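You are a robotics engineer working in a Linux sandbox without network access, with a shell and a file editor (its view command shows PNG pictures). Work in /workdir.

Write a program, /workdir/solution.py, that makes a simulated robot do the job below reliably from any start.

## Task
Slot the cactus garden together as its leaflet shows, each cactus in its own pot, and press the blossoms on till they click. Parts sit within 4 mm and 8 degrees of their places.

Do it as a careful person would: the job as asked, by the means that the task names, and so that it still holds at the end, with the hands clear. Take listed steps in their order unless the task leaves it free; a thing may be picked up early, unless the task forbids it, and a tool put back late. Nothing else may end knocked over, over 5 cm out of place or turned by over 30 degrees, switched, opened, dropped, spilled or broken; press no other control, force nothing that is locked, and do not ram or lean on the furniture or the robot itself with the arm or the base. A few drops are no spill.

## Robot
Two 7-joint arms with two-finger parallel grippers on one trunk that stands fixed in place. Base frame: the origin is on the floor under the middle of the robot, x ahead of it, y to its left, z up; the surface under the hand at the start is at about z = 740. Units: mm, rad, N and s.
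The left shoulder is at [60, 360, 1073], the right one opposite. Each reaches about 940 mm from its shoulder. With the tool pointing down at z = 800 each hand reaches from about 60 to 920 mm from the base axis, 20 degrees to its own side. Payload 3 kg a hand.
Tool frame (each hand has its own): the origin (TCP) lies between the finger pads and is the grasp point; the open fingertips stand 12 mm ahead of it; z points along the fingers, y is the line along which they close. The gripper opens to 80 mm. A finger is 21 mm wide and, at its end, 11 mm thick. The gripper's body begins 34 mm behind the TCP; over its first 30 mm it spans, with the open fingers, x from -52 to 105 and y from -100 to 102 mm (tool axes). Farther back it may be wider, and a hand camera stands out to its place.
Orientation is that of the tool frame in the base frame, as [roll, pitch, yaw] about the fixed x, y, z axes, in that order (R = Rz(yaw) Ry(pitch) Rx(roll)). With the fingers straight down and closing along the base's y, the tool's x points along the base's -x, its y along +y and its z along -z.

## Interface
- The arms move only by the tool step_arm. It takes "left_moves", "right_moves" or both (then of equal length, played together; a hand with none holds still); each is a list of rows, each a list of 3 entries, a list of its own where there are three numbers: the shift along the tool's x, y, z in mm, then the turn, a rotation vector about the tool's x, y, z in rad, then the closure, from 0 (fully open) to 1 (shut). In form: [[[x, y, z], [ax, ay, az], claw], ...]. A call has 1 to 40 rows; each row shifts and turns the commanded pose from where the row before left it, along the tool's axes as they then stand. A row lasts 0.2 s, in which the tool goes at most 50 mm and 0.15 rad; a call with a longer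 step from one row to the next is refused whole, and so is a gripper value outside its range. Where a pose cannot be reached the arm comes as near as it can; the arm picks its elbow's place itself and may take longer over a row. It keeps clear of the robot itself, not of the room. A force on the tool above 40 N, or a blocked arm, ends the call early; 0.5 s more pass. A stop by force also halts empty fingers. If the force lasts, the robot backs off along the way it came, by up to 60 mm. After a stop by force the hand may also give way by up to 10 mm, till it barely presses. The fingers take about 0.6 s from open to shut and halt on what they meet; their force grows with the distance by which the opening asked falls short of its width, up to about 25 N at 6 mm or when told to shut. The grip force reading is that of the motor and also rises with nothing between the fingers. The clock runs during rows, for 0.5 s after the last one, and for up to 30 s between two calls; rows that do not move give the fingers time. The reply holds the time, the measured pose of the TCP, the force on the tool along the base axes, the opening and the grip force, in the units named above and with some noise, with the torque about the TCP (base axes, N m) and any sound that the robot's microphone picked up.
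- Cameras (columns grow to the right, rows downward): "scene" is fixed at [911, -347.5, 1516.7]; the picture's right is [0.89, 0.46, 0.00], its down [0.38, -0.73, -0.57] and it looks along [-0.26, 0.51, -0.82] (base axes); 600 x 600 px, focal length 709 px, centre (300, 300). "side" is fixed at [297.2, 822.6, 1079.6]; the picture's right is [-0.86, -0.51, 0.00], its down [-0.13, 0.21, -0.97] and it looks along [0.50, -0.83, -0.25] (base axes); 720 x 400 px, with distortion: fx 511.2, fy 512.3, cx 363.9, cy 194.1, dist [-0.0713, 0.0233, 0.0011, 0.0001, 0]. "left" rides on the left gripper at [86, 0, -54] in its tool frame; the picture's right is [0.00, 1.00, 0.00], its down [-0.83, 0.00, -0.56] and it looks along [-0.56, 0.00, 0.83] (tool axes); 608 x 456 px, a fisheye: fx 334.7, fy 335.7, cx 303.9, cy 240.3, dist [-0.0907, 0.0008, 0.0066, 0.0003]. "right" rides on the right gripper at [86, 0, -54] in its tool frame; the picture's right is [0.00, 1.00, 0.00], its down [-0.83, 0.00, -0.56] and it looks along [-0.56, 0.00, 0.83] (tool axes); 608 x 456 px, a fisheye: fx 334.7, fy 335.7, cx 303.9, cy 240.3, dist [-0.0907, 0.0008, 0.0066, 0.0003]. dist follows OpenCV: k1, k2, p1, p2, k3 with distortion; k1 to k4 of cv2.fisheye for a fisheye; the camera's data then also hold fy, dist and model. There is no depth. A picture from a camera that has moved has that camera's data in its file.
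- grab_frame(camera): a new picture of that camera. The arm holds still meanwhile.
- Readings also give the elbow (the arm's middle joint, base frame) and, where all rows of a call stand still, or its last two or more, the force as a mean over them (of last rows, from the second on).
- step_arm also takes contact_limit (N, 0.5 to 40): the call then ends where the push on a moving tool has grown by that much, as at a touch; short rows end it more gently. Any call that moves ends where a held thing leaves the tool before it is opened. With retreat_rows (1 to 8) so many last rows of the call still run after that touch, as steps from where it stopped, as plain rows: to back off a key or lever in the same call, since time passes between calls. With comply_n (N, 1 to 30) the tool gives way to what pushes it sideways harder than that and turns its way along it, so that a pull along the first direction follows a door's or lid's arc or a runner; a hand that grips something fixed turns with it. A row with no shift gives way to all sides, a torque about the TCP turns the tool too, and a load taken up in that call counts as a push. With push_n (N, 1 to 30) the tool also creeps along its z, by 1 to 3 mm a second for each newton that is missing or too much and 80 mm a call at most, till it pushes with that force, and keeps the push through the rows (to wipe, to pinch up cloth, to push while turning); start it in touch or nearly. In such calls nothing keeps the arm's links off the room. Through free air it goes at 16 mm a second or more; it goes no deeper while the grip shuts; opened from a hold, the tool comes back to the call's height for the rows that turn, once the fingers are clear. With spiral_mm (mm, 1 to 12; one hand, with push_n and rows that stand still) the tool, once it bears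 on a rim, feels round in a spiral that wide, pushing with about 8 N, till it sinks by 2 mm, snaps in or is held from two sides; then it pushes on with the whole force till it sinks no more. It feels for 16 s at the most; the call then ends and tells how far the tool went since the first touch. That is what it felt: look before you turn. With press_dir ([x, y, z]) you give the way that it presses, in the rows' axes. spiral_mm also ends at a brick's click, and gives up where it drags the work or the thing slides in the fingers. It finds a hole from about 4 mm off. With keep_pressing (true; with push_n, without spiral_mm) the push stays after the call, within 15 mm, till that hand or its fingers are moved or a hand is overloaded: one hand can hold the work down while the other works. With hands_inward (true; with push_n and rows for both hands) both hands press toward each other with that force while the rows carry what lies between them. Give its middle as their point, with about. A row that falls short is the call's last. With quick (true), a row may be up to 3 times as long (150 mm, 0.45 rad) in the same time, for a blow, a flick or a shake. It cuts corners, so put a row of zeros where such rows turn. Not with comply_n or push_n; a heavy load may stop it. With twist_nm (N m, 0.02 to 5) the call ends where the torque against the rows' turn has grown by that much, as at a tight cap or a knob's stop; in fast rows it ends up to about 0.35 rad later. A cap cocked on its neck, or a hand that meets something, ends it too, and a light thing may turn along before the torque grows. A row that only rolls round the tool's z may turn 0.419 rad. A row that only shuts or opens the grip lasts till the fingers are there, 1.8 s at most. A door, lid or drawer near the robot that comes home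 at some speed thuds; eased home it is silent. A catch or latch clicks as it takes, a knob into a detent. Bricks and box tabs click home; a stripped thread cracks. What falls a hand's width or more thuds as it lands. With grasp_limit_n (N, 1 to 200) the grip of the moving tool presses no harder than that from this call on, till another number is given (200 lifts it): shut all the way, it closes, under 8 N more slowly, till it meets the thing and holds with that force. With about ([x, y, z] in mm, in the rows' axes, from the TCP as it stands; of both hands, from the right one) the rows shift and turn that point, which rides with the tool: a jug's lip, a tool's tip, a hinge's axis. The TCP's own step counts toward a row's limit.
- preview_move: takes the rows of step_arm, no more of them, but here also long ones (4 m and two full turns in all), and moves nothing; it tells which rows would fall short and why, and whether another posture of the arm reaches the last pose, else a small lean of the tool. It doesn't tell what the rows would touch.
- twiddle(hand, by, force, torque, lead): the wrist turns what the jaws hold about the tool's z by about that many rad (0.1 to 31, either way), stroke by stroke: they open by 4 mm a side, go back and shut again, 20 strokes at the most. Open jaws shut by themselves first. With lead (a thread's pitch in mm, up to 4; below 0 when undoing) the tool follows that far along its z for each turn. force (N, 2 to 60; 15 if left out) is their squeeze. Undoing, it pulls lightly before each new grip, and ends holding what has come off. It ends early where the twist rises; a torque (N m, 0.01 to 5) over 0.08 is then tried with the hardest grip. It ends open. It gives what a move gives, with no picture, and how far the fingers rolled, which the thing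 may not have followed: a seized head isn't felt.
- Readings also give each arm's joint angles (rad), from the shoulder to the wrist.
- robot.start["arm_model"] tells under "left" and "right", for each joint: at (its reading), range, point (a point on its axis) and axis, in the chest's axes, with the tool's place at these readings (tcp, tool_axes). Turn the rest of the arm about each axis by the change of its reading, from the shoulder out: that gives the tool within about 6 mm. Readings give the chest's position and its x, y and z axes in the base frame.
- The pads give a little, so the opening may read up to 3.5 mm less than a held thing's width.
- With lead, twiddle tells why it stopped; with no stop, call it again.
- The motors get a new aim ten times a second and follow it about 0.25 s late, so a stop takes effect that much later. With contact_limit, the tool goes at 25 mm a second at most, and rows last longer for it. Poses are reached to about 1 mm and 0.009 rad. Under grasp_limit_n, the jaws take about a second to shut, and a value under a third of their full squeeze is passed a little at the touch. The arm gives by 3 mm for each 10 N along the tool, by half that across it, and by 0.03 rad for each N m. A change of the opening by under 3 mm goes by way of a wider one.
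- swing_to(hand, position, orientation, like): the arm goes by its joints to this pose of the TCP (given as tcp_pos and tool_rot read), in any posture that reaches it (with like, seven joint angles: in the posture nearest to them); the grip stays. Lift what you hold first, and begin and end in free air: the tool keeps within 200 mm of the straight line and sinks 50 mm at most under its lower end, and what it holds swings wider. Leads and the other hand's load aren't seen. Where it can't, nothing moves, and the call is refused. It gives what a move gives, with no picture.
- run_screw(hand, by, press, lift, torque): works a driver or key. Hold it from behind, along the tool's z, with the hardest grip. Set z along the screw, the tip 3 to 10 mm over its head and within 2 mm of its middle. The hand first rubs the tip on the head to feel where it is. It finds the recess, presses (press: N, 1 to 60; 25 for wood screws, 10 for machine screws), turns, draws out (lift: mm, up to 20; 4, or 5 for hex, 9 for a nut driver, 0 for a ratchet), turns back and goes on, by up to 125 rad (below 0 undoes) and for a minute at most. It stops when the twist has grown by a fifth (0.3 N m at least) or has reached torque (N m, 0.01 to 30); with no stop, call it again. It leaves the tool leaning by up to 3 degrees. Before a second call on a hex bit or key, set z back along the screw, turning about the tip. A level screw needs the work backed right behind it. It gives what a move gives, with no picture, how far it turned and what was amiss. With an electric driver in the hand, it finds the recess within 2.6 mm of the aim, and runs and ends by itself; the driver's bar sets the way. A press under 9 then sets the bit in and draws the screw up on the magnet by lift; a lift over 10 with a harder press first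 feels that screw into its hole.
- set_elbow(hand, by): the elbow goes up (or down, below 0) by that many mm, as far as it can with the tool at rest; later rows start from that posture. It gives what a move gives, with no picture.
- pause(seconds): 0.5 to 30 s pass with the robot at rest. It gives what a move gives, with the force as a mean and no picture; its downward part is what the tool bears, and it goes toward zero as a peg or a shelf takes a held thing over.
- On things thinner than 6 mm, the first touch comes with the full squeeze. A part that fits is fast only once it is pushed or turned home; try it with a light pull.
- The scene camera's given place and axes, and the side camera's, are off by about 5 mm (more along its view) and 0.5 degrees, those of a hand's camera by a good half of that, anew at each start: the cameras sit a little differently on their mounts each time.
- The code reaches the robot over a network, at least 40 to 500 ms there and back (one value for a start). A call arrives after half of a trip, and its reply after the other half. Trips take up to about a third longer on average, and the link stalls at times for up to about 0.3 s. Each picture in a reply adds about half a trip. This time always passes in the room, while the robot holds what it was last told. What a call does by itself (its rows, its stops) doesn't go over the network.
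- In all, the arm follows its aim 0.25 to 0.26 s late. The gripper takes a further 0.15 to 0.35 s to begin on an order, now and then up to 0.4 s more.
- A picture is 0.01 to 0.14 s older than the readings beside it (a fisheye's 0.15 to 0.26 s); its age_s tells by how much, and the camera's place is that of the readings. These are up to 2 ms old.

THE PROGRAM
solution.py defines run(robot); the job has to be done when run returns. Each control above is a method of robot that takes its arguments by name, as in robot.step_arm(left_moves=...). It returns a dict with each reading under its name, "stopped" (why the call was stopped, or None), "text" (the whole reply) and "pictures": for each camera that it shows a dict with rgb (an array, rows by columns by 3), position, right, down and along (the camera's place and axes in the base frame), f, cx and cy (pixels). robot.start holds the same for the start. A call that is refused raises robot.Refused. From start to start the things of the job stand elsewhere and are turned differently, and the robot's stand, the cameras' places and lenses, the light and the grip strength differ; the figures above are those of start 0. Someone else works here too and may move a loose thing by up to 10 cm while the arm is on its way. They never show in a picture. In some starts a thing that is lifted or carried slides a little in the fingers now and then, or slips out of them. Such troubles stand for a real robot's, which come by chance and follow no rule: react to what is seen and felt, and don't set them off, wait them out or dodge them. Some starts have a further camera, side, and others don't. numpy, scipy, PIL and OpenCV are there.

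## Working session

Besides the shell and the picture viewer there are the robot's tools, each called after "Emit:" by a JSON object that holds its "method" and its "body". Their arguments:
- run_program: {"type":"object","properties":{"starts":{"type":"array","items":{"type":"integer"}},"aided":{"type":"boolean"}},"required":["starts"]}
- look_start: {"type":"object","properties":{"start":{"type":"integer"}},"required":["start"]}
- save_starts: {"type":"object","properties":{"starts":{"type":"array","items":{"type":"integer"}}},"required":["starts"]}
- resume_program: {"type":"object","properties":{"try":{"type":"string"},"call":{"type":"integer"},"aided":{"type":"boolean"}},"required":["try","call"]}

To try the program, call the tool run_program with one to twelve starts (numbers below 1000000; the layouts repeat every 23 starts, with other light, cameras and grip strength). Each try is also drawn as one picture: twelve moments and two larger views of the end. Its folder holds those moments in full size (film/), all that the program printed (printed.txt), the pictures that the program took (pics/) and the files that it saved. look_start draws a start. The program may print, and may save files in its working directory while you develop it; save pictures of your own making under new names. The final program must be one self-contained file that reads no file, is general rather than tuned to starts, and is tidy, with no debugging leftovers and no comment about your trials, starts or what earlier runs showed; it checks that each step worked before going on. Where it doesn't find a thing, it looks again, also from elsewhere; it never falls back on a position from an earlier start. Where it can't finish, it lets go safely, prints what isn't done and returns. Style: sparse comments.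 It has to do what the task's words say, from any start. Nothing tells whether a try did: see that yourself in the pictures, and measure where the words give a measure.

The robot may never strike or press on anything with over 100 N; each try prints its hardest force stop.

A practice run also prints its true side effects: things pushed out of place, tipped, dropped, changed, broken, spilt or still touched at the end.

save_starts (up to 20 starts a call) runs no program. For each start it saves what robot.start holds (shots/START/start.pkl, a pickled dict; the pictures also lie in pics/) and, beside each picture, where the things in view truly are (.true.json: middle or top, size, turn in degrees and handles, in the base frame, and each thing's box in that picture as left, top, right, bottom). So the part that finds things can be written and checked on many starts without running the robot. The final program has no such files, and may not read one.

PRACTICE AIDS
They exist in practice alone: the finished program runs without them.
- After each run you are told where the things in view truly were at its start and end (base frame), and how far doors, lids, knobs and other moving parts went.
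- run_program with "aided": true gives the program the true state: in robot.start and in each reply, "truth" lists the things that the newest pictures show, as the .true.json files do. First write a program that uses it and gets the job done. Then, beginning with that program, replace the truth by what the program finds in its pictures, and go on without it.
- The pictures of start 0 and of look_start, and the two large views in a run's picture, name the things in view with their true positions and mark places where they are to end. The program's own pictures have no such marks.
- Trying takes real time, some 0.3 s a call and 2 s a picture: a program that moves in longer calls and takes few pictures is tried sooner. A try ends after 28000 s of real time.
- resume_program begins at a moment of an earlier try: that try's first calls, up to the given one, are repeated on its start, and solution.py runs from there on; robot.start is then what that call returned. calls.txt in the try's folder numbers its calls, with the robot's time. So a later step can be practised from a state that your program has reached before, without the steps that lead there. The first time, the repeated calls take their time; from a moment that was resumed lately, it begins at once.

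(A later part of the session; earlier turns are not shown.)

Emit:
{"method": "run_program", "body": {"starts": [130,131,132,133,134,135,136,137,138,139,140,141]}}

```text
start 130: the program ran to its end; ended at 1564 s after 700 calls; force stops 0; side effects: none; picture: runs/042_start130/film.png
truly, at the start (base frame, mm): garden base middle [712.0, -9.0, 748.0], turned -87.0 degrees; picket fence middle [605.0, 24.0, 780.0], turned -93.0 degrees; yellow sign middle [633.0, 225.0, 768.0], turned -91.0 degrees; blue pot middle [812.0, -103.0, 756.0], turned -90.0 degrees; broad round cactus half middle [683.0, 224.0, 789.0], turned -91.0 degrees; pegged round cactus half middle [770.0, -194.0, 793.0], turned 6.0 degrees; orange pot middle [812.0, 73.0, 756.0], turned -90.0 degrees; broad tall cactus half middle [813.0, 222.0, 801.0], turned -91.0 degrees; pegged tall cactus half middle [779.0, -275.0, 806.0], turned 6.0 degrees; cream pot middle [812.0, -15.0, 756.0], turned -90.0 degrees; broad paddle cactus half middle [748.0, 223.0, 793.0], turned -91.0 degrees; pegged paddle cactus half middle [775.0, -236.0, 796.0], turned 6.0 degrees; pink blossom middle [696.0, -204.0, 769.0], turned 6.0 degrees; pink blossom middle [704.0, -283.0, 769.0], turned 6.0 degrees; pink blossom middle [663.0, -248.0, 769.0], turned 6.0 degrees; slotted block middle [723.0, 223.0, 751.0], turned -91.0 degrees
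truly, at the end (base frame, mm): garden base middle [715.0, -14.0, 748.0], turned -88.0 degrees; picket fence middle [759.0, -13.0, 780.0], turned -88.0 degrees; yellow sign middle [671.0, -16.0, 762.0], turned -88.0 degrees; blue pot middle [711.0, 73.0, 766.0], turned 92.0 degrees; broad round cactus half middle [711.0, 73.0, 801.0], turned -88.0 degrees; pegged round cactus half middle [710.0, 73.0, 805.0], turned -178.0 degrees; orange pot middle [715.0, -14.0, 766.0], turned 92.0 degrees; broad tall cactus half middle [714.0, -13.0, 813.0], turned -88.0 degrees; pegged tall cactus half middle [714.0, -13.0, 818.0], turned 2.0 degrees; cream pot middle [718.0, -102.0, 766.0], turned 92.0 degrees; broad paddle cactus half middle [718.0, -101.0, 805.0], turned 92.0 degrees; pegged paddle cactus half middle [717.0, -101.0, 808.0], turned -178.0 degrees; pink blossom middle [714.0, -13.0, 879.0], turned 2.0 degrees; pink blossom middle [717.0, -101.0, 859.0], turned 1.0 degrees; pink blossom middle [710.0, 73.0, 853.0], turned 62.0 degrees; steel roller middle [655.0, -460.0, 761.0], turned -90.0 degrees
Trying again: the fence won't go in
Trying again: the blossom 2 has turned in the hand
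The cactus garden is complete.

start 131: the program ran to its end; ended at 1492 s after 631 calls; force stops 0; side effects: none; picture: runs/042_start131/film.png
truly, at the start (base frame, mm): garden base middle [710.0, 67.0, 748.0], turned -90.0 degrees; picket fence middle [594.0, 52.0, 780.0], turned -93.0 degrees; yellow sign middle [603.0, 278.0, 768.0], turned -91.0 degrees; blue pot middle [805.0, -49.0, 756.0], turned -94.0 degrees; broad round cactus half middle [653.0, 277.0, 789.0], turned -91.0 degrees; pegged round cactus half middle [754.0, -147.0, 793.0], turned 1.0 degrees; orange pot middle [807.0, 134.0, 756.0], turned -86.0 degrees; broad tall cactus half middle [783.0, 274.0, 801.0], turned -91.0 degrees; pegged tall cactus half middle [755.0, -229.0, 806.0], turned 1.0 degrees; cream pot middle [812.0, 35.0, 756.0], turned -90.0 degrees; broad paddle cactus half middle [718.0, 276.0, 793.0], turned -91.0 degrees; pegged paddle cactus half middle [755.0, -189.0, 796.0], turned 1.0 degrees; pink blossom middle [679.0, -151.0, 769.0], turned 1.0 degrees; pink blossom middle [680.0, -231.0, 769.0], turned 1.0 degrees; pink blossom middle [643.0, -191.0, 769.0], turned 1.0 degrees; black roller middle [665.0, -344.0, 761.0], turned -90.0 degrees
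truly, at the end (base frame, mm): garden base middle [710.0, 67.0, 748.0], turned -89.0 degrees; picket fence middle [754.0, 68.0, 780.0], turned -89.0 degrees; yellow sign middle [666.0, 67.0, 762.0], turned -89.0 degrees; blue pot middle [708.0, 154.0, 766.0], turned 91.0 degrees; broad round cactus half middle [708.0, 154.0, 801.0], turned 91.0 degrees; pegged round cactus half middle [709.0, 155.0, 805.0], turned -179.0 degrees; orange pot middle [709.0, 68.0, 766.0], turned -89.0 degrees; broad tall cactus half middle [709.0, 68.0, 813.0], turned 91.0 degrees; pegged tall cactus half middle [710.0, 68.0, 818.0], turned -179.0 degrees; cream pot middle [711.0, -21.0, 766.0], turned 91.0 degrees; broad paddle cactus half middle [711.0, -22.0, 805.0], turned -89.0 degrees; pegged paddle cactus half middle [711.0, -22.0, 808.0], turned 1.0 degrees; pink blossom middle [709.0, 155.0, 853.0], turned 1.0 degrees; pink blossom middle [710.0, 68.0, 879.0], turned -119.0 degrees; pink blossom middle [711.0, -22.0, 859.0], turned 1.0 degrees; steel roller middle [655.0, -410.0, 761.0], turned -90.0 degrees
Trying again: the fingers missed the top of the orange pot
Trying again: the orange pot is not to be seen in its place
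The cactus garden is complete.

start 132: the program ran to its end; ended at 904 s after 254 calls; force stops 0; side effects: none; picture: runs/042_start132/film.png
truly, at the start (base frame, mm): garden base middle [705.0, 85.0, 748.0], turned -90.0 degrees; picket fence middle [607.0, 47.0, 780.0], turned -91.0 degrees; yellow sign middle [618.0, 283.0, 768.0], turned -86.0 degrees; blue pot middle [811.0, 15.0, 756.0], turned -93.0 degrees; broad round cactus half middle [668.0, 286.0, 789.0], turned -86.0 degrees; pegged round cactus half middle [729.0, -128.0, 793.0], turned -4.0 degrees; orange pot middle [809.0, 181.0, 756.0], turned -93.0 degrees; broad tall cactus half middle [798.0, 296.0, 801.0], turned -86.0 degrees; pegged tall cactus half middle [723.0, -210.0, 806.0], turned -4.0 degrees; cream pot middle [806.0, -64.0, 756.0], turned -82.0 degrees; broad paddle cactus half middle [733.0, 291.0, 793.0], turned -86.0 degrees; pegged paddle cactus half middle [726.0, -170.0, 796.0], turned -4.0 degrees; pink blossom middle [654.0, -125.0, 769.0], turned -4.0 degrees; pink blossom middle [648.0, -205.0, 769.0], turned -4.0 degrees; pink blossom middle [614.0, -162.0, 769.0], turned -4.0 degrees; slotted block middle [708.0, 289.0, 751.0], turned -86.0 degrees
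truly, at the end (base frame, mm): garden base middle [705.0, 85.0, 748.0], turned -90.0 degrees; picket fence middle [749.0, 86.0, 780.0], turned -90.0 degrees; yellow sign middle [618.0, 283.0, 768.0], turned -86.0 degrees; blue pot middle [798.0, 62.0, 756.0], turned -93.0 degrees; broad round cactus half middle [668.0, 286.0, 789.0], turned -86.0 degrees; pegged round cactus half middle [729.0, -128.0, 793.0], turned -4.0 degrees; orange pot middle [705.0, 85.0, 766.0], turned 90.0 degrees; broad tall cactus half middle [798.0, 296.0, 801.0], turned -86.0 degrees; pegged tall cactus half middle [723.0, -210.0, 806.0], turned -4.0 degrees; cream pot middle [706.0, -3.0, 766.0], turned -90.0 degrees; broad paddle cactus half middle [733.0, 291.0, 793.0], turned -86.0 degrees; pegged paddle cactus half middle [726.0, -170.0, 796.0], turned -4.0 degrees; pink blossom middle [654.0, -125.0, 769.0], turned -4.0 degrees; pink blossom middle [648.0, -205.0, 769.0], turned -4.0 degrees; pink blossom middle [614.0, -162.0, 769.0], turned -4.0 degrees; steel roller middle [655.0, -360.0, 761.0], turned -90.0 degrees
Trying again: the fingers missed the top of the cream pot
Trying again: the cream pot seems to have been moved
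Not done: blue pot, broad round, broad tall, broad paddle, pegged round, pegged tall, pegged paddle, blossom 0, blossom 1, blossom 2, sign

start 133: the program ran to its end; ended at 1308 s after 573 calls; force stops 0; side effects: none; picture: runs/042_start133/film.png
truly, at the start (base frame, mm): garden base middle [716.0, -4.0, 748.0], turned -91.0 degrees; picket fence middle [601.0, -12.0, 780.0], turned -85.0 degrees; yellow sign middle [583.0, 199.0, 768.0], turned -88.0 degrees; blue pot middle [812.0, -103.0, 756.0], turned -90.0 degrees; broad round cactus half middle [632.0, 201.0, 789.0], turned -88.0 degrees; pegged round cactus half middle [714.0, -208.0, 793.0], turned 6.0 degrees; orange pot middle [812.0, 73.0, 756.0], turned -90.0 degrees; broad tall cactus half middle [762.0, 206.0, 801.0], turned -88.0 degrees; pegged tall cactus half middle [723.0, -289.0, 806.0], turned 6.0 degrees; cream pot middle [812.0, -15.0, 756.0], turned -90.0 degrees; broad paddle cactus half middle [697.0, 203.0, 793.0], turned -88.0 degrees; pegged paddle cactus half middle [719.0, -250.0, 796.0], turned 6.0 degrees; pink blossom middle [640.0, -218.0, 769.0], turned 6.0 degrees; pink blossom middle [649.0, -298.0, 769.0], turned 6.0 degrees; pink blossom middle [607.0, -262.0, 769.0], turned 6.0 degrees; slotted block middle [669.0, -255.0, 753.0], turned -84.0 degrees
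truly, at the end (base frame, mm): garden base middle [716.0, -4.0, 748.0], turned -91.0 degrees; picket fence middle [760.0, -4.0, 780.0], turned -91.0 degrees; yellow sign middle [672.0, -3.0, 762.0], turned 89.0 degrees; blue pot middle [717.0, 84.0, 766.0], turned 89.0 degrees; broad round cactus half middle [717.0, 84.0, 801.0], turned -91.0 degrees; pegged round cactus half middle [716.0, 84.0, 805.0], turned -1.0 degrees; orange pot middle [716.0, -4.0, 766.0], turned -91.0 degrees; broad tall cactus half middle [716.0, -4.0, 813.0], turned -91.0 degrees; pegged tall cactus half middle [715.0, -4.0, 818.0], turned -1.0 degrees; cream pot middle [715.0, -92.0, 766.0], turned -90.0 degrees; broad paddle cactus half middle [714.0, -92.0, 805.0], turned -90.0 degrees; pegged paddle cactus half middle [714.0, -92.0, 808.0], turned 0.0 degrees; pink blossom middle [715.0, -4.0, 879.0], turned 179.0 degrees; pink blossom middle [716.0, 84.0, 853.0], turned -61.0 degrees; pink blossom middle [714.0, -92.0, 859.0], turned 1.0 degrees; steel roller middle [655.0, -460.0, 761.0], turned -90.0 degrees
The cactus garden is complete.

start 134: the program ran to its end; ended at 1401 s after 601 calls; force stops 0; side effects: none; picture: runs/042_start134/film.png
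truly, at the start (base frame, mm): garden base middle [703.0, 61.0, 748.0], turned -92.0 degrees; picket fence middle [608.0, 85.0, 780.0], turned -90.0 degrees; yellow sign middle [610.0, 287.0, 768.0], turned -97.0 degrees; blue pot middle [830.0, -179.0, 756.0], turned -160.0 degrees; broad round cactus half middle [660.0, 281.0, 789.0], turned -97.0 degrees; pegged round cactus half middle [715.0, -128.0, 793.0], turned -2.0 degrees; orange pot middle [807.0, 179.0, 756.0], turned -86.0 degrees; broad tall cactus half middle [789.0, 266.0, 801.0], turned -97.0 degrees; pegged tall cactus half middle [711.0, -209.0, 806.0], turned -2.0 degrees; cream pot middle [806.0, 46.0, 756.0], turned -79.0 degrees; broad paddle cactus half middle [724.0, 273.0, 793.0], turned -97.0 degrees; pegged paddle cactus half middle [713.0, -170.0, 796.0], turned -2.0 degrees; pink blossom middle [640.0, -127.0, 769.0], turned -2.0 degrees; pink blossom middle [636.0, -207.0, 769.0], turned -2.0 degrees; pink blossom middle [601.0, -165.0, 769.0], turned -2.0 degrees; black roller middle [665.0, -294.0, 761.0], turned -90.0 degrees
truly, at the end (base frame, mm): garden base middle [702.0, 62.0, 748.0], turned -92.0 degrees; picket fence middle [746.0, 61.0, 780.0], turned -92.0 degrees; yellow sign middle [658.0, 63.0, 762.0], turned -92.0 degrees; blue pot middle [704.0, 151.0, 766.0], turned 88.0 degrees; broad round cactus half middle [704.0, 151.0, 801.0], turned 88.0 degrees; pegged round cactus half middle [704.0, 151.0, 805.0], turned 178.0 degrees; orange pot middle [703.0, 63.0, 766.0], turned -92.0 degrees; broad tall cactus half middle [702.0, 64.0, 813.0], turned 88.0 degrees; pegged tall cactus half middle [702.0, 63.0, 818.0], turned 178.0 degrees; cream pot middle [700.0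, -25.0, 766.0], turned 89.0 degrees; broad paddle cactus half middle [699.0, -24.0, 805.0], turned 89.0 degrees; pegged paddle cactus half middle [699.0, -25.0, 808.0], turned 179.0 degrees; pink blossom middle [704.0, 151.0, 853.0], turned -119.0 degrees; pink blossom middle [702.0, 63.0, 879.0], turned -3.0 degrees; pink blossom middle [699.0, -25.0, 859.0], turned -1.0 degrees; steel roller middle [655.0, -360.0, 761.0], turned -90.0 degrees
Trying again: the sign is not to be seen in its place
The cactus garden is complete.

start 135: the program ran to its end; ended at 1843 s after 661 calls; force stops 0; side effects: none; picture: runs/042_start135/film.png
truly, at the start (base frame, mm): garden base middle [707.0, 11.0, 748.0], turned -90.0 degrees; picket fence middle [600.0, -2.0, 780.0], turned -92.0 degrees; yellow sign middle [617.0, 211.0, 768.0], turned -84.0 degrees; blue pot middle [809.0, -124.0, 756.0], turned -88.0 degrees; broad round cactus half middle [666.0, 216.0, 789.0], turned -84.0 degrees; pegged round cactus half middle [705.0, -199.0, 793.0], turned 0.0 degrees; orange pot middle [882.0, 237.0, 756.0], turned 175.0 degrees; broad tall cactus half middle [795.0, 228.0, 801.0], turned -84.0 degrees; pegged tall cactus half middle [706.0, -281.0, 806.0], turned 0.0 degrees; cream pot middle [808.0, -46.0, 756.0], turned -97.0 degrees; broad paddle cactus half middle [731.0, 222.0, 793.0], turned -84.0 degrees; pegged paddle cactus half middle [706.0, -241.0, 796.0], turned 0.0 degrees; pink blossom middle [630.0, -202.0, 769.0], turned 0.0 degrees; pink blossom middle [631.0, -282.0, 769.0], turned 0.0 degrees; pink blossom middle [594.0, -242.0, 769.0], turned 0.0 degrees; slotted block middle [706.0, 220.0, 751.0], turned -84.0 degrees
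truly, at the end (base frame, mm): garden base middle [708.0, 10.0, 748.0], turned -90.0 degrees; picket fence middle [752.0, 10.0, 780.0], turned -90.0 degrees; yellow sign middle [663.0, 11.0, 762.0], turned -90.0 degrees; blue pot middle [707.0, 98.0, 766.0], turned -90.0 degrees; broad round cactus half middle [707.0, 98.0, 801.0], turned -90.0 degrees; pegged round cactus half middle [707.0, 99.0, 805.0], turned 0.0 degrees; orange pot middle [707.0, 10.0, 766.0], turned -90.0 degrees; broad tall cactus half middle [707.0, 11.0, 813.0], turned -90.0 degrees; pegged tall cactus half middle [707.0, 11.0, 818.0], turned 0.0 degrees; cream pot middle [708.0, -79.0, 766.0], turned -90.0 degrees; broad paddle cactus half middle [708.0, -78.0, 805.0], turned -90.0 degrees; pegged paddle cactus half middle [708.0, -79.0, 808.0], turned -180.0 degrees; pink blossom middle [708.0, -79.0, 859.0], turned 1.0 degrees; pink blossom middle [707.0, 99.0, 853.0], turned -121.0 degrees; pink blossom middle [707.0, 11.0, 879.0], turned 0.0 degrees; steel roller middle [655.0, -460.0, 761.0], turned -90.0 degrees
Trying again: the orange pot had to be set down
The cactus garden is complete.

start 136: the program ran to its end; ended at 1380 s after 570 calls; force stops 0; side effects: none; picture: runs/042_start136/film.png
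truly, at the start (base frame, mm): garden base middle [710.0, 106.0, 748.0], turned -92.0 degrees; picket fence middle [604.0, 92.0, 780.0], turned -92.0 degrees; yellow sign middle [610.0, 302.0, 768.0], turned -80.0 degrees; blue pot middle [812.0, -3.0, 756.0], turned -90.0 degrees; broad round cactus half middle [659.0, 311.0, 789.0], turned -80.0 degrees; pegged round cactus half middle [733.0, -111.0, 793.0], turned 6.0 degrees; orange pot middle [809.0, 188.0, 756.0], turned -89.0 degrees; broad tall cactus half middle [787.0, 334.0, 801.0], turned -80.0 degrees; pegged tall cactus half middle [741.0, -192.0, 806.0], turned 6.0 degrees; cream pot middle [812.0, 85.0, 756.0], turned -90.0 degrees; broad paddle cactus half middle [723.0, 322.0, 793.0], turned -80.0 degrees; pegged paddle cactus half middle [738.0, -153.0, 796.0], turned 6.0 degrees; pink blossom middle [659.0, -120.0, 769.0], turned 6.0 degrees; pink blossom middle [667.0, -199.0, 769.0], turned 6.0 degrees; pink blossom middle [626.0, -163.0, 769.0], turned 6.0 degrees; slotted block middle [698.0, 318.0, 751.0], turned -80.0 degrees
truly, at the end (base frame, mm): garden base middle [710.0, 106.0, 748.0], turned -92.0 degrees; picket fence middle [754.0, 104.0, 780.0], turned -92.0 degrees; yellow sign middle [666.0, 107.0, 762.0], turned -92.0 degrees; blue pot middle [713.0, 194.0, 766.0], turned -92.0 degrees; broad round cactus half middle [713.0, 194.0, 801.0], turned -92.0 degrees; pegged round cactus half middle [713.0, 194.0, 805.0], turned 178.0 degrees; orange pot middle [710.0, 106.0, 766.0], turned 89.0 degrees; broad tall cactus half middle [710.0, 106.0, 813.0], turned -91.0 degrees; pegged tall cactus half middle [709.0, 106.0, 818.0], turned 179.0 degrees; cream pot middle [706.0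, 18.0, 766.0], turned 88.0 degrees; broad paddle cactus half middle [706.0, 17.0, 805.0], turned -92.0 degrees; pegged paddle cactus half middle [706.0, 17.0, 808.0], turned -2.0 degrees; pink blossom middle [713.0, 194.0, 853.0], turned -1.0 degrees; pink blossom middle [709.0, 106.0, 879.0], turned -2.0 degrees; pink blossom middle [706.0, 17.0, 859.0], turned -1.0 degrees; steel roller middle [655.0, -360.0, 761.0], turned -90.0 degrees
Trying again: the blossom 0 has turned in the hand
Trying again: the blossom 1 has turned in the hand
The cactus garden is complete.

start 137: the program ran to its end; ended at 1730 s after 742 calls; force stops 0; side effects: none; picture: runs/042_start137/film.png
truly, at the start (base frame, mm): garden base middle [708.0, 0.0, 748.0], turned -94.0 degrees; picket fence middle [593.0, -33.0, 780.0], turned -91.0 degrees; yellow sign middle [595.0, 231.0, 768.0], turned -87.0 degrees; blue pot middle [812.0, -103.0, 756.0], turned -90.0 degrees; broad round cactus half middle [644.0, 234.0, 789.0], turned -87.0 degrees; pegged round cactus half middle [723.0, -205.0, 793.0], turned 10.0 degrees; orange pot middle [865.0, 243.0, 756.0], turned 111.0 degrees; broad tall cactus half middle [774.0, 242.0, 801.0], turned -87.0 degrees; pegged tall cactus half middle [737.0, -285.0, 806.0], turned 10.0 degrees; cream pot middle [812.0, -15.0, 756.0], turned -90.0 degrees; broad paddle cactus half middle [709.0, 238.0, 793.0], turned -87.0 degrees; pegged paddle cactus half middle [731.0, -246.0, 796.0], turned 10.0 degrees; pink blossom middle [650.0, -219.0, 769.0], turned 10.0 degrees; pink blossom middle [664.0, -298.0, 769.0], turned 10.0 degrees; pink blossom middle [620.0, -265.0, 769.0], turned 10.0 degrees; slotted block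 middle [681.0, -255.0, 753.0], turned -80.0 degrees
truly, at the end (base frame, mm): garden base middle [707.0, 0.0, 748.0], turned -94.0 degrees; picket fence middle [751.0, -3.0, 780.0], turned -94.0 degrees; yellow sign middle [663.0, 3.0, 762.0], turned 86.0 degrees; blue pot middle [713.0, 88.0, 766.0], turned 86.0 degrees; broad round cactus half middle [712.0, 88.0, 801.0], turned -94.0 degrees; pegged round cactus half middle [712.0, 88.0, 805.0], turned 176.0 degrees; orange pot middle [707.0, 0.0, 766.0], turned 86.0 degrees; broad tall cactus half middle [707.0, 1.0, 813.0], turned -94.0 degrees; pegged tall cactus half middle [707.0, 0.0, 818.0], turned -4.0 degrees; cream pot middle [702.0, -88.0, 766.0], turned 86.0 degrees; broad paddle cactus half middle [701.0, -87.0, 805.0], turned -94.0 degrees; pegged paddle cactus half middle [701.0, -87.0, 808.0], turned 176.0 degrees; pink blossom middle [712.0, 88.0, 853.0], turned 176.0 degrees; pink blossom middle [707.0, 1.0, 879.0], turned -4.0 degrees; pink blossom middle [701.0, -87.0, 859.0], turned -3.0 degrees; steel roller middle [655.0, -460.0, 761.0], turned -90.0 degrees
Trying again: the cream pot has slipped out of the hand
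Trying again: the broad tall won't go in
Trying again: the blue pot has slipped out of the hand
The cactus garden is complete.

start 138: the program ran to its end; ended at 1461 s after 605 calls; force stops 0; side effects: none; picture: runs/042_start138/film.png
truly, at the start (base frame, mm): garden base middle [705.0, 135.0, 748.0], turned -90.0 degrees; picket fence middle [616.0, 134.0, 780.0], turned -90.0 degrees; yellow sign middle [590.0, 358.0, 768.0], turned -80.0 degrees; blue pot middle [807.0, 73.0, 756.0], turned -85.0 degrees; broad round cactus half middle [638.0, 367.0, 789.0], turned -80.0 degrees; pegged round cactus half middle [730.0, -37.0, 793.0], turned 2.0 degrees; orange pot middle [804.0, 232.0, 756.0], turned -100.0 degrees; broad tall cactus half middle [766.0, 389.0, 801.0], turned -80.0 degrees; pegged tall cactus half middle [733.0, -118.0, 806.0], turned 2.0 degrees; cream pot middle [843.0, -128.0, 756.0], turned 11.0 degrees; broad paddle cactus half middle [702.0, 378.0, 793.0], turned -80.0 degrees; pegged paddle cactus half middle [732.0, -79.0, 796.0], turned 2.0 degrees; pink blossom middle [655.0, -41.0, 769.0], turned 2.0 degrees; pink blossom middle [658.0, -121.0, 769.0], turned 2.0 degrees; pink blossom middle [620.0, -83.0, 769.0], turned 2.0 degrees; fence block middle [616.0, 134.0, 748.0], turned -90.0 degrees
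truly, at the end (base frame, mm): garden base middle [704.0, 135.0, 748.0], turned -90.0 degrees; picket fence middle [748.0, 135.0, 780.0], turned -90.0 degrees; yellow sign middle [660.0, 134.0, 762.0], turned 90.0 degrees; blue pot middle [703.0, 224.0, 766.0], turned 90.0 degrees; broad round cactus half middle [703.0, 224.0, 801.0], turned -90.0 degrees; pegged round cactus half middle [703.0, 224.0, 805.0], turned 0.0 degrees; orange pot middle [703.0, 135.0, 766.0], turned 91.0 degrees; broad tall cactus half middle [703.0, 135.0, 813.0], turned -89.0 degrees; pegged tall cactus half middle [704.0, 136.0, 818.0], turned 1.0 degrees; cream pot middle [705.0, 48.0, 766.0], turned -90.0 degrees; broad paddle cactus half middle [705.0, 47.0, 805.0], turned 90.0 degrees; pegged paddle cactus half middle [706.0, 48.0, 808.0], turned -180.0 degrees; pink blossom middle [704.0, 136.0, 879.0], turned -118.0 degrees; pink blossom middle [703.0, 224.0, 853.0], turned 0.0 degrees; pink blossom middle [706.0, 48.0, 859.0], turned 1.0 degrees; steel roller middle [655.0, -310.0, 761.0], turned -90.0 degrees
The cactus garden is complete.

start 139: the program ran to its end; ended at 1284 s after 567 calls; force stops 0; side effects: none; picture: runs/042_start139/film.png
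truly, at the start (base frame, mm): garden base middle [705.0, 35.0, 748.0], turned -90.0 degrees; picket fence middle [598.0, 62.0, 780.0], turned -84.0 degrees; yellow sign middle [629.0, 265.0, 768.0], turned -94.0 degrees; blue pot middle [805.0, -41.0, 756.0], turned -88.0 degrees; broad round cactus half middle [679.0, 262.0, 789.0], turned -94.0 degrees; pegged round cactus half middle [702.0, -157.0, 793.0], turned 5.0 degrees; orange pot middle [808.0, 134.0, 756.0], turned -97.0 degrees; broad tall cactus half middle [809.0, 253.0, 801.0], turned -94.0 degrees; pegged tall cactus half middle [710.0, -238.0, 806.0], turned 5.0 degrees; cream pot middle [812.0, 35.0, 756.0], turned -90.0 degrees; broad paddle cactus half middle [744.0, 257.0, 793.0], turned -94.0 degrees; pegged paddle cactus half middle [706.0, -198.0, 796.0], turned 5.0 degrees; pink blossom middle [628.0, -165.0, 769.0], turned 5.0 degrees; pink blossom middle [635.0, -245.0, 769.0], turned 5.0 degrees; pink blossom middle [595.0, -208.0, 769.0], turned 5.0 degrees; slotted block middle [656.0, -203.0, 753.0], turned -85.0 degrees
truly, at the end (base frame, mm): garden base middle [705.0, 36.0, 748.0], turned -90.0 degrees; picket fence middle [749.0, 37.0, 780.0], turned -90.0 degrees; yellow sign middle [661.0, 36.0, 762.0], turned -90.0 degrees; blue pot middle [704.0, 125.0, 766.0], turned -89.0 degrees; broad round cactus half middle [704.0, 125.0, 801.0], turned -89.0 degrees; pegged round cactus half middle [704.0, 125.0, 805.0], turned 1.0 degrees; orange pot middle [705.0, 36.0, 766.0], turned -90.0 degrees; broad tall cactus half middle [705.0, 36.0, 813.0], turned 90.0 degrees; pegged tall cactus half middle [705.0, 36.0, 818.0], turned 1.0 degrees; cream pot middle [706.0, -52.0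, 766.0], turned 90.0 degrees; broad paddle cactus half middle [706.0, -52.0, 805.0], turned 90.0 degrees; pegged paddle cactus half middle [706.0, -52.0, 808.0], turned -180.0 degrees; pink blossom middle [704.0, 125.0, 853.0], turned -60.0 degrees; pink blossom middle [705.0, 36.0, 879.0], turned 120.0 degrees; pink blossom middle [706.0, -52.0, 859.0], turned -61.0 degrees; steel roller middle [655.0, -410.0, 761.0], turned -90.0 degrees
The cactus garden is complete.

start 140: the program ran to its end; ended at 1677 s after 699 calls; force stops 0; side effects: none; picture: runs/042_start140/film.png
truly, at the start (base frame, mm): garden base middle [705.0, 2.0, 748.0], turned -90.0 degrees; picket fence middle [601.0, -32.0, 780.0], turned -88.0 degrees; yellow sign middle [608.0, 225.0, 768.0], turned -97.0 degrees; blue pot middle [810.0, -146.0, 756.0], turned -94.0 degrees; broad round cactus half middle [658.0, 219.0, 789.0], turned -97.0 degrees; pegged round cactus half middle [776.0, -210.0, 793.0], turned 1.0 degrees; orange pot middle [808.0, 69.0, 756.0], turned -73.0 degrees; broad tall cactus half middle [787.0, 205.0, 801.0], turned -97.0 degrees; pegged tall cactus half middle [777.0, -292.0, 806.0], turned 1.0 degrees; cream pot middle [803.0, -19.0, 756.0], turned 92.0 degrees; broad paddle cactus half middle [722.0, 212.0, 793.0], turned -97.0 degrees; pegged paddle cactus half middle [777.0, -252.0, 796.0], turned 1.0 degrees; pink blossom middle [701.0, -213.0, 769.0], turned 1.0 degrees; pink blossom middle [702.0, -293.0, 769.0], turned 1.0 degrees; pink blossom middle [665.0, -254.0, 769.0], turned 1.0 degrees; slotted block middle [698.0, 215.0, 751.0], turned -97.0 degrees
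truly, at the end (base frame, mm): garden base middle [705.0, 2.0, 748.0], turned -90.0 degrees; picket fence middle [749.0, 3.0, 780.0], turned -89.0 degrees; yellow sign middle [662.0, 2.0, 762.0], turned -90.0 degrees; blue pot middle [705.0, 90.0, 766.0], turned -90.0 degrees; broad round cactus half middle [705.0, 89.0, 801.0], turned 90.0 degrees; pegged round cactus half middle [704.0, 89.0, 805.0], turned -179.0 degrees; orange pot middle [705.0, 3.0, 766.0], turned -89.0 degrees; broad tall cactus half middle [705.0, 3.0, 813.0], turned 90.0 degrees; pegged tall cactus half middle [705.0, 3.0, 818.0], turned -180.0 degrees; cream pot middle [706.0, -86.0, 766.0], turned 90.0 degrees; broad paddle cactus half middle [705.0, -86.0, 805.0], turned -90.0 degrees; pegged paddle cactus half middle [705.0, -86.0, 808.0], turned -179.0 degrees; pink blossom middle [705.0, 3.0, 879.0], turned 60.0 degrees; pink blossom middle [704.0, 89.0, 853.0], turned 60.0 degrees; pink blossom middle [705.0, -86.0, 859.0], turned 1.0 degrees; steel roller middle [655.0, -460.0, 761.0], turned -90.0 degrees
Trying again: the blue pot has slipped out of the hand
Trying again: the sign is not to be seen in its place
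The cactus garden is complete.

start 141: the program ran to its end; ended at 1232 s after 571 calls; force stops 0; side effects: none; picture: runs/042_start141/film.png
truly, at the start (base frame, mm): garden base middle [707.0, 73.0, 748.0], turned -93.0 degrees; picket fence middle [599.0, 111.0, 780.0], turned -91.0 degrees; yellow sign middle [635.0, 343.0, 768.0], turned -90.0 degrees; blue pot middle [809.0, -17.0, 756.0], turned -87.0 degrees; broad round cactus half middle [685.0, 343.0, 789.0], turned -90.0 degrees; pegged round cactus half middle [763.0, -108.0, 793.0], turned -2.0 degrees; orange pot middle [812.0, 173.0, 756.0], turned -90.0 degrees; broad tall cactus half middle [814.0, 343.0, 801.0], turned -90.0 degrees; pegged tall cactus half middle [760.0, -190.0, 806.0], turned -2.0 degrees; cream pot middle [808.0, 84.0, 756.0], turned -89.0 degrees; broad paddle cactus half middle [750.0, 343.0, 793.0], turned -90.0 degrees; pegged paddle cactus half middle [762.0, -150.0, 796.0], turned -2.0 degrees; pink blossom middle [688.0, -108.0, 769.0], turned -2.0 degrees; pink blossom middle [685.0, -187.0, 769.0], turned -2.0 degrees; pink blossom middle [650.0, -146.0, 769.0], turned -2.0 degrees; slotted block middle [725.0, 343.0, 751.0], turned -90.0 degrees
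truly, at the end (base frame, mm): garden base middle [707.0, 73.0, 748.0], turned -93.0 degrees; picket fence middle [750.0, 70.0, 780.0], turned -93.0 degrees; yellow sign middle [663.0, 76.0, 762.0], turned 87.0 degrees; blue pot middle [712.0, 160.0, 766.0], turned 87.0 degrees; broad round cactus half middle [712.0, 160.0, 801.0], turned 87.0 degrees; pegged round cactus half middle [711.0, 160.0, 805.0], turned -3.0 degrees; orange pot middle [707.0, 73.0, 766.0], turned -93.0 degrees; broad tall cactus half middle [707.0, 73.0, 813.0], turned 87.0 degrees; pegged tall cactus half middle [707.0, 73.0, 818.0], turned 177.0 degrees; cream pot middle [702.0, -16.0, 766.0], turned -93.0 degrees; broad paddle cactus half middle [702.0, -16.0, 805.0], turned -93.0 degrees; pegged paddle cactus half middle [702.0, -16.0, 808.0], turned 176.0 degrees; pink blossom middle [707.0, 73.0, 879.0], turned -2.0 degrees; pink blossom middle [702.0, -16.0, 859.0], turned -65.0 degrees; pink blossom middle [711.0, 160.0, 853.0], turned 177.0 degrees; steel roller middle [655.0, -360.0, 761.0], turned -90.0 degrees
Trying again: the blossom 0 has turned in the hand
The cactus garden is complete.
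```

```bash
cd /workdir && cat runs/042_start132/printed.txt && ls runs/042_start132 runs/042_start132/pics | head -100 && tail -60 runs/042_start132/calls.txt | cut -c1-220
```

```text
Trying again: the fingers missed the top of the cream pot
Trying again: the cream pot seems to have been moved
Not done: blue pot, broad round, broad tall, broad paddle, pegged round, pegged tall, pegged paddle, blossom 0, blossom 1, blossom 2, sign
runs/042_start132:
calls.txt
film
film.png
pics
printed.txt
solution.py

runs/042_start132/pics:
000_left.json
000_left.png
000_right.json
000_right.png
000_scene.json
000_scene.png
000_side.json
000_side.png
004_left.json
004_left.png
006_left.json
006_left.png
009_left.json
009_left.png
011_left.json
011_left.png
014_left.json
014_left.png
016_left.json
016_left.png
019_left.json
019_left.png
023_right.json
023_right.png
025_right.json
025_right.png
028_right.json
028_right.png
030_right.json
030_right.png
033_right.json
033_right.png
035_right.json
035_right.png
038_right.json
038_right.png
045_left.json
045_left.png
049_left.json
049_left.png
056_left.json
056_left.png
063_right.json
063_right.png
067_right.json
067_right.png
082_left.json
082_left.png
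087_left.json
087_left.png
092_left.json
092_left.png
100_left.json
100_left.png
103_left.json
103_left.png
111_right.json
111_right.png
113_right.json
113_right.png
115_right.json
115_right.png
118_right.json
118_right.png
120_right.json
120_right.png
122_right.json
122_right.png
124_right.json
124_right.png
129_left.json
129_left.png
132_left.json
132_left.png
137_left.json
137_left.png
144_left.json
144_left.png
149_left.json
149_left.png
154_left.json
154_left.png
160_left.json
160_left.png
164_left.json
164_left.png
174_left.json
174_left.png
175_right.json
175_right.png
178_left.json
194 644.7 s grab_frame
195 645.0 s grab_frame
196 647.8 s pause
197 676.8 s swing_to
198 678.4 s step_arm
199 685.2 s swing_to
200 685.4 s grab_frame
201 688.0 s step_arm
202 691.8 s swing_to
203 692.0 s grab_frame
204 695.9 s step_arm
205 698.1 s step_arm
206 700.2 s step_arm
207 702.5 s step_arm
208 702.7 s grab_frame
209 706.2 s step_arm
210 708.9 s swing_to
211 712.8 s swing_to
212 712.9 s grab_frame
213 714.9 s step_arm
214 718.2 s swing_to
215 719.1 s swing_to
216 719.3 s grab_frame
217 722.0 s step_arm
218 723.9 s step_arm
219 725.0 s step_arm
220 726.8 s step_arm
221 728.5 s step_arm
222 730.0 s step_arm
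223 730.1 s grab_frame
224 742.4 s swing_to
225 747.2 s swing_to
226 748.4 s swing_to
227 753.0 s swing_to
228 753.2 s grab_frame
229 753.5 s grab_frame
230 762.0 s step_arm
231 763.0 s step_arm
232 763.2 s grab_frame
233 763.5 s grab_frame
234 766.2 s step_arm
235 767.3 s step_arm
236 767.4 s preview_move
237 770.6 s step_arm
238 771.8 s step_arm
239 773.9 s step_arm
240 774.1 s grab_frame
241 774.4 s grab_frame
242 778.6 s pause
243 788.0 s pause
244 797.4 s pause
245 808.1 s pause
246 822.8 s pause
247 837.9 s pause
248 852.8 s pause
249 865.6 s pause
250 877.1 s pause
251 887.8 s pause
252 900.7 s swing_to
253 904.3 s swing_to
```

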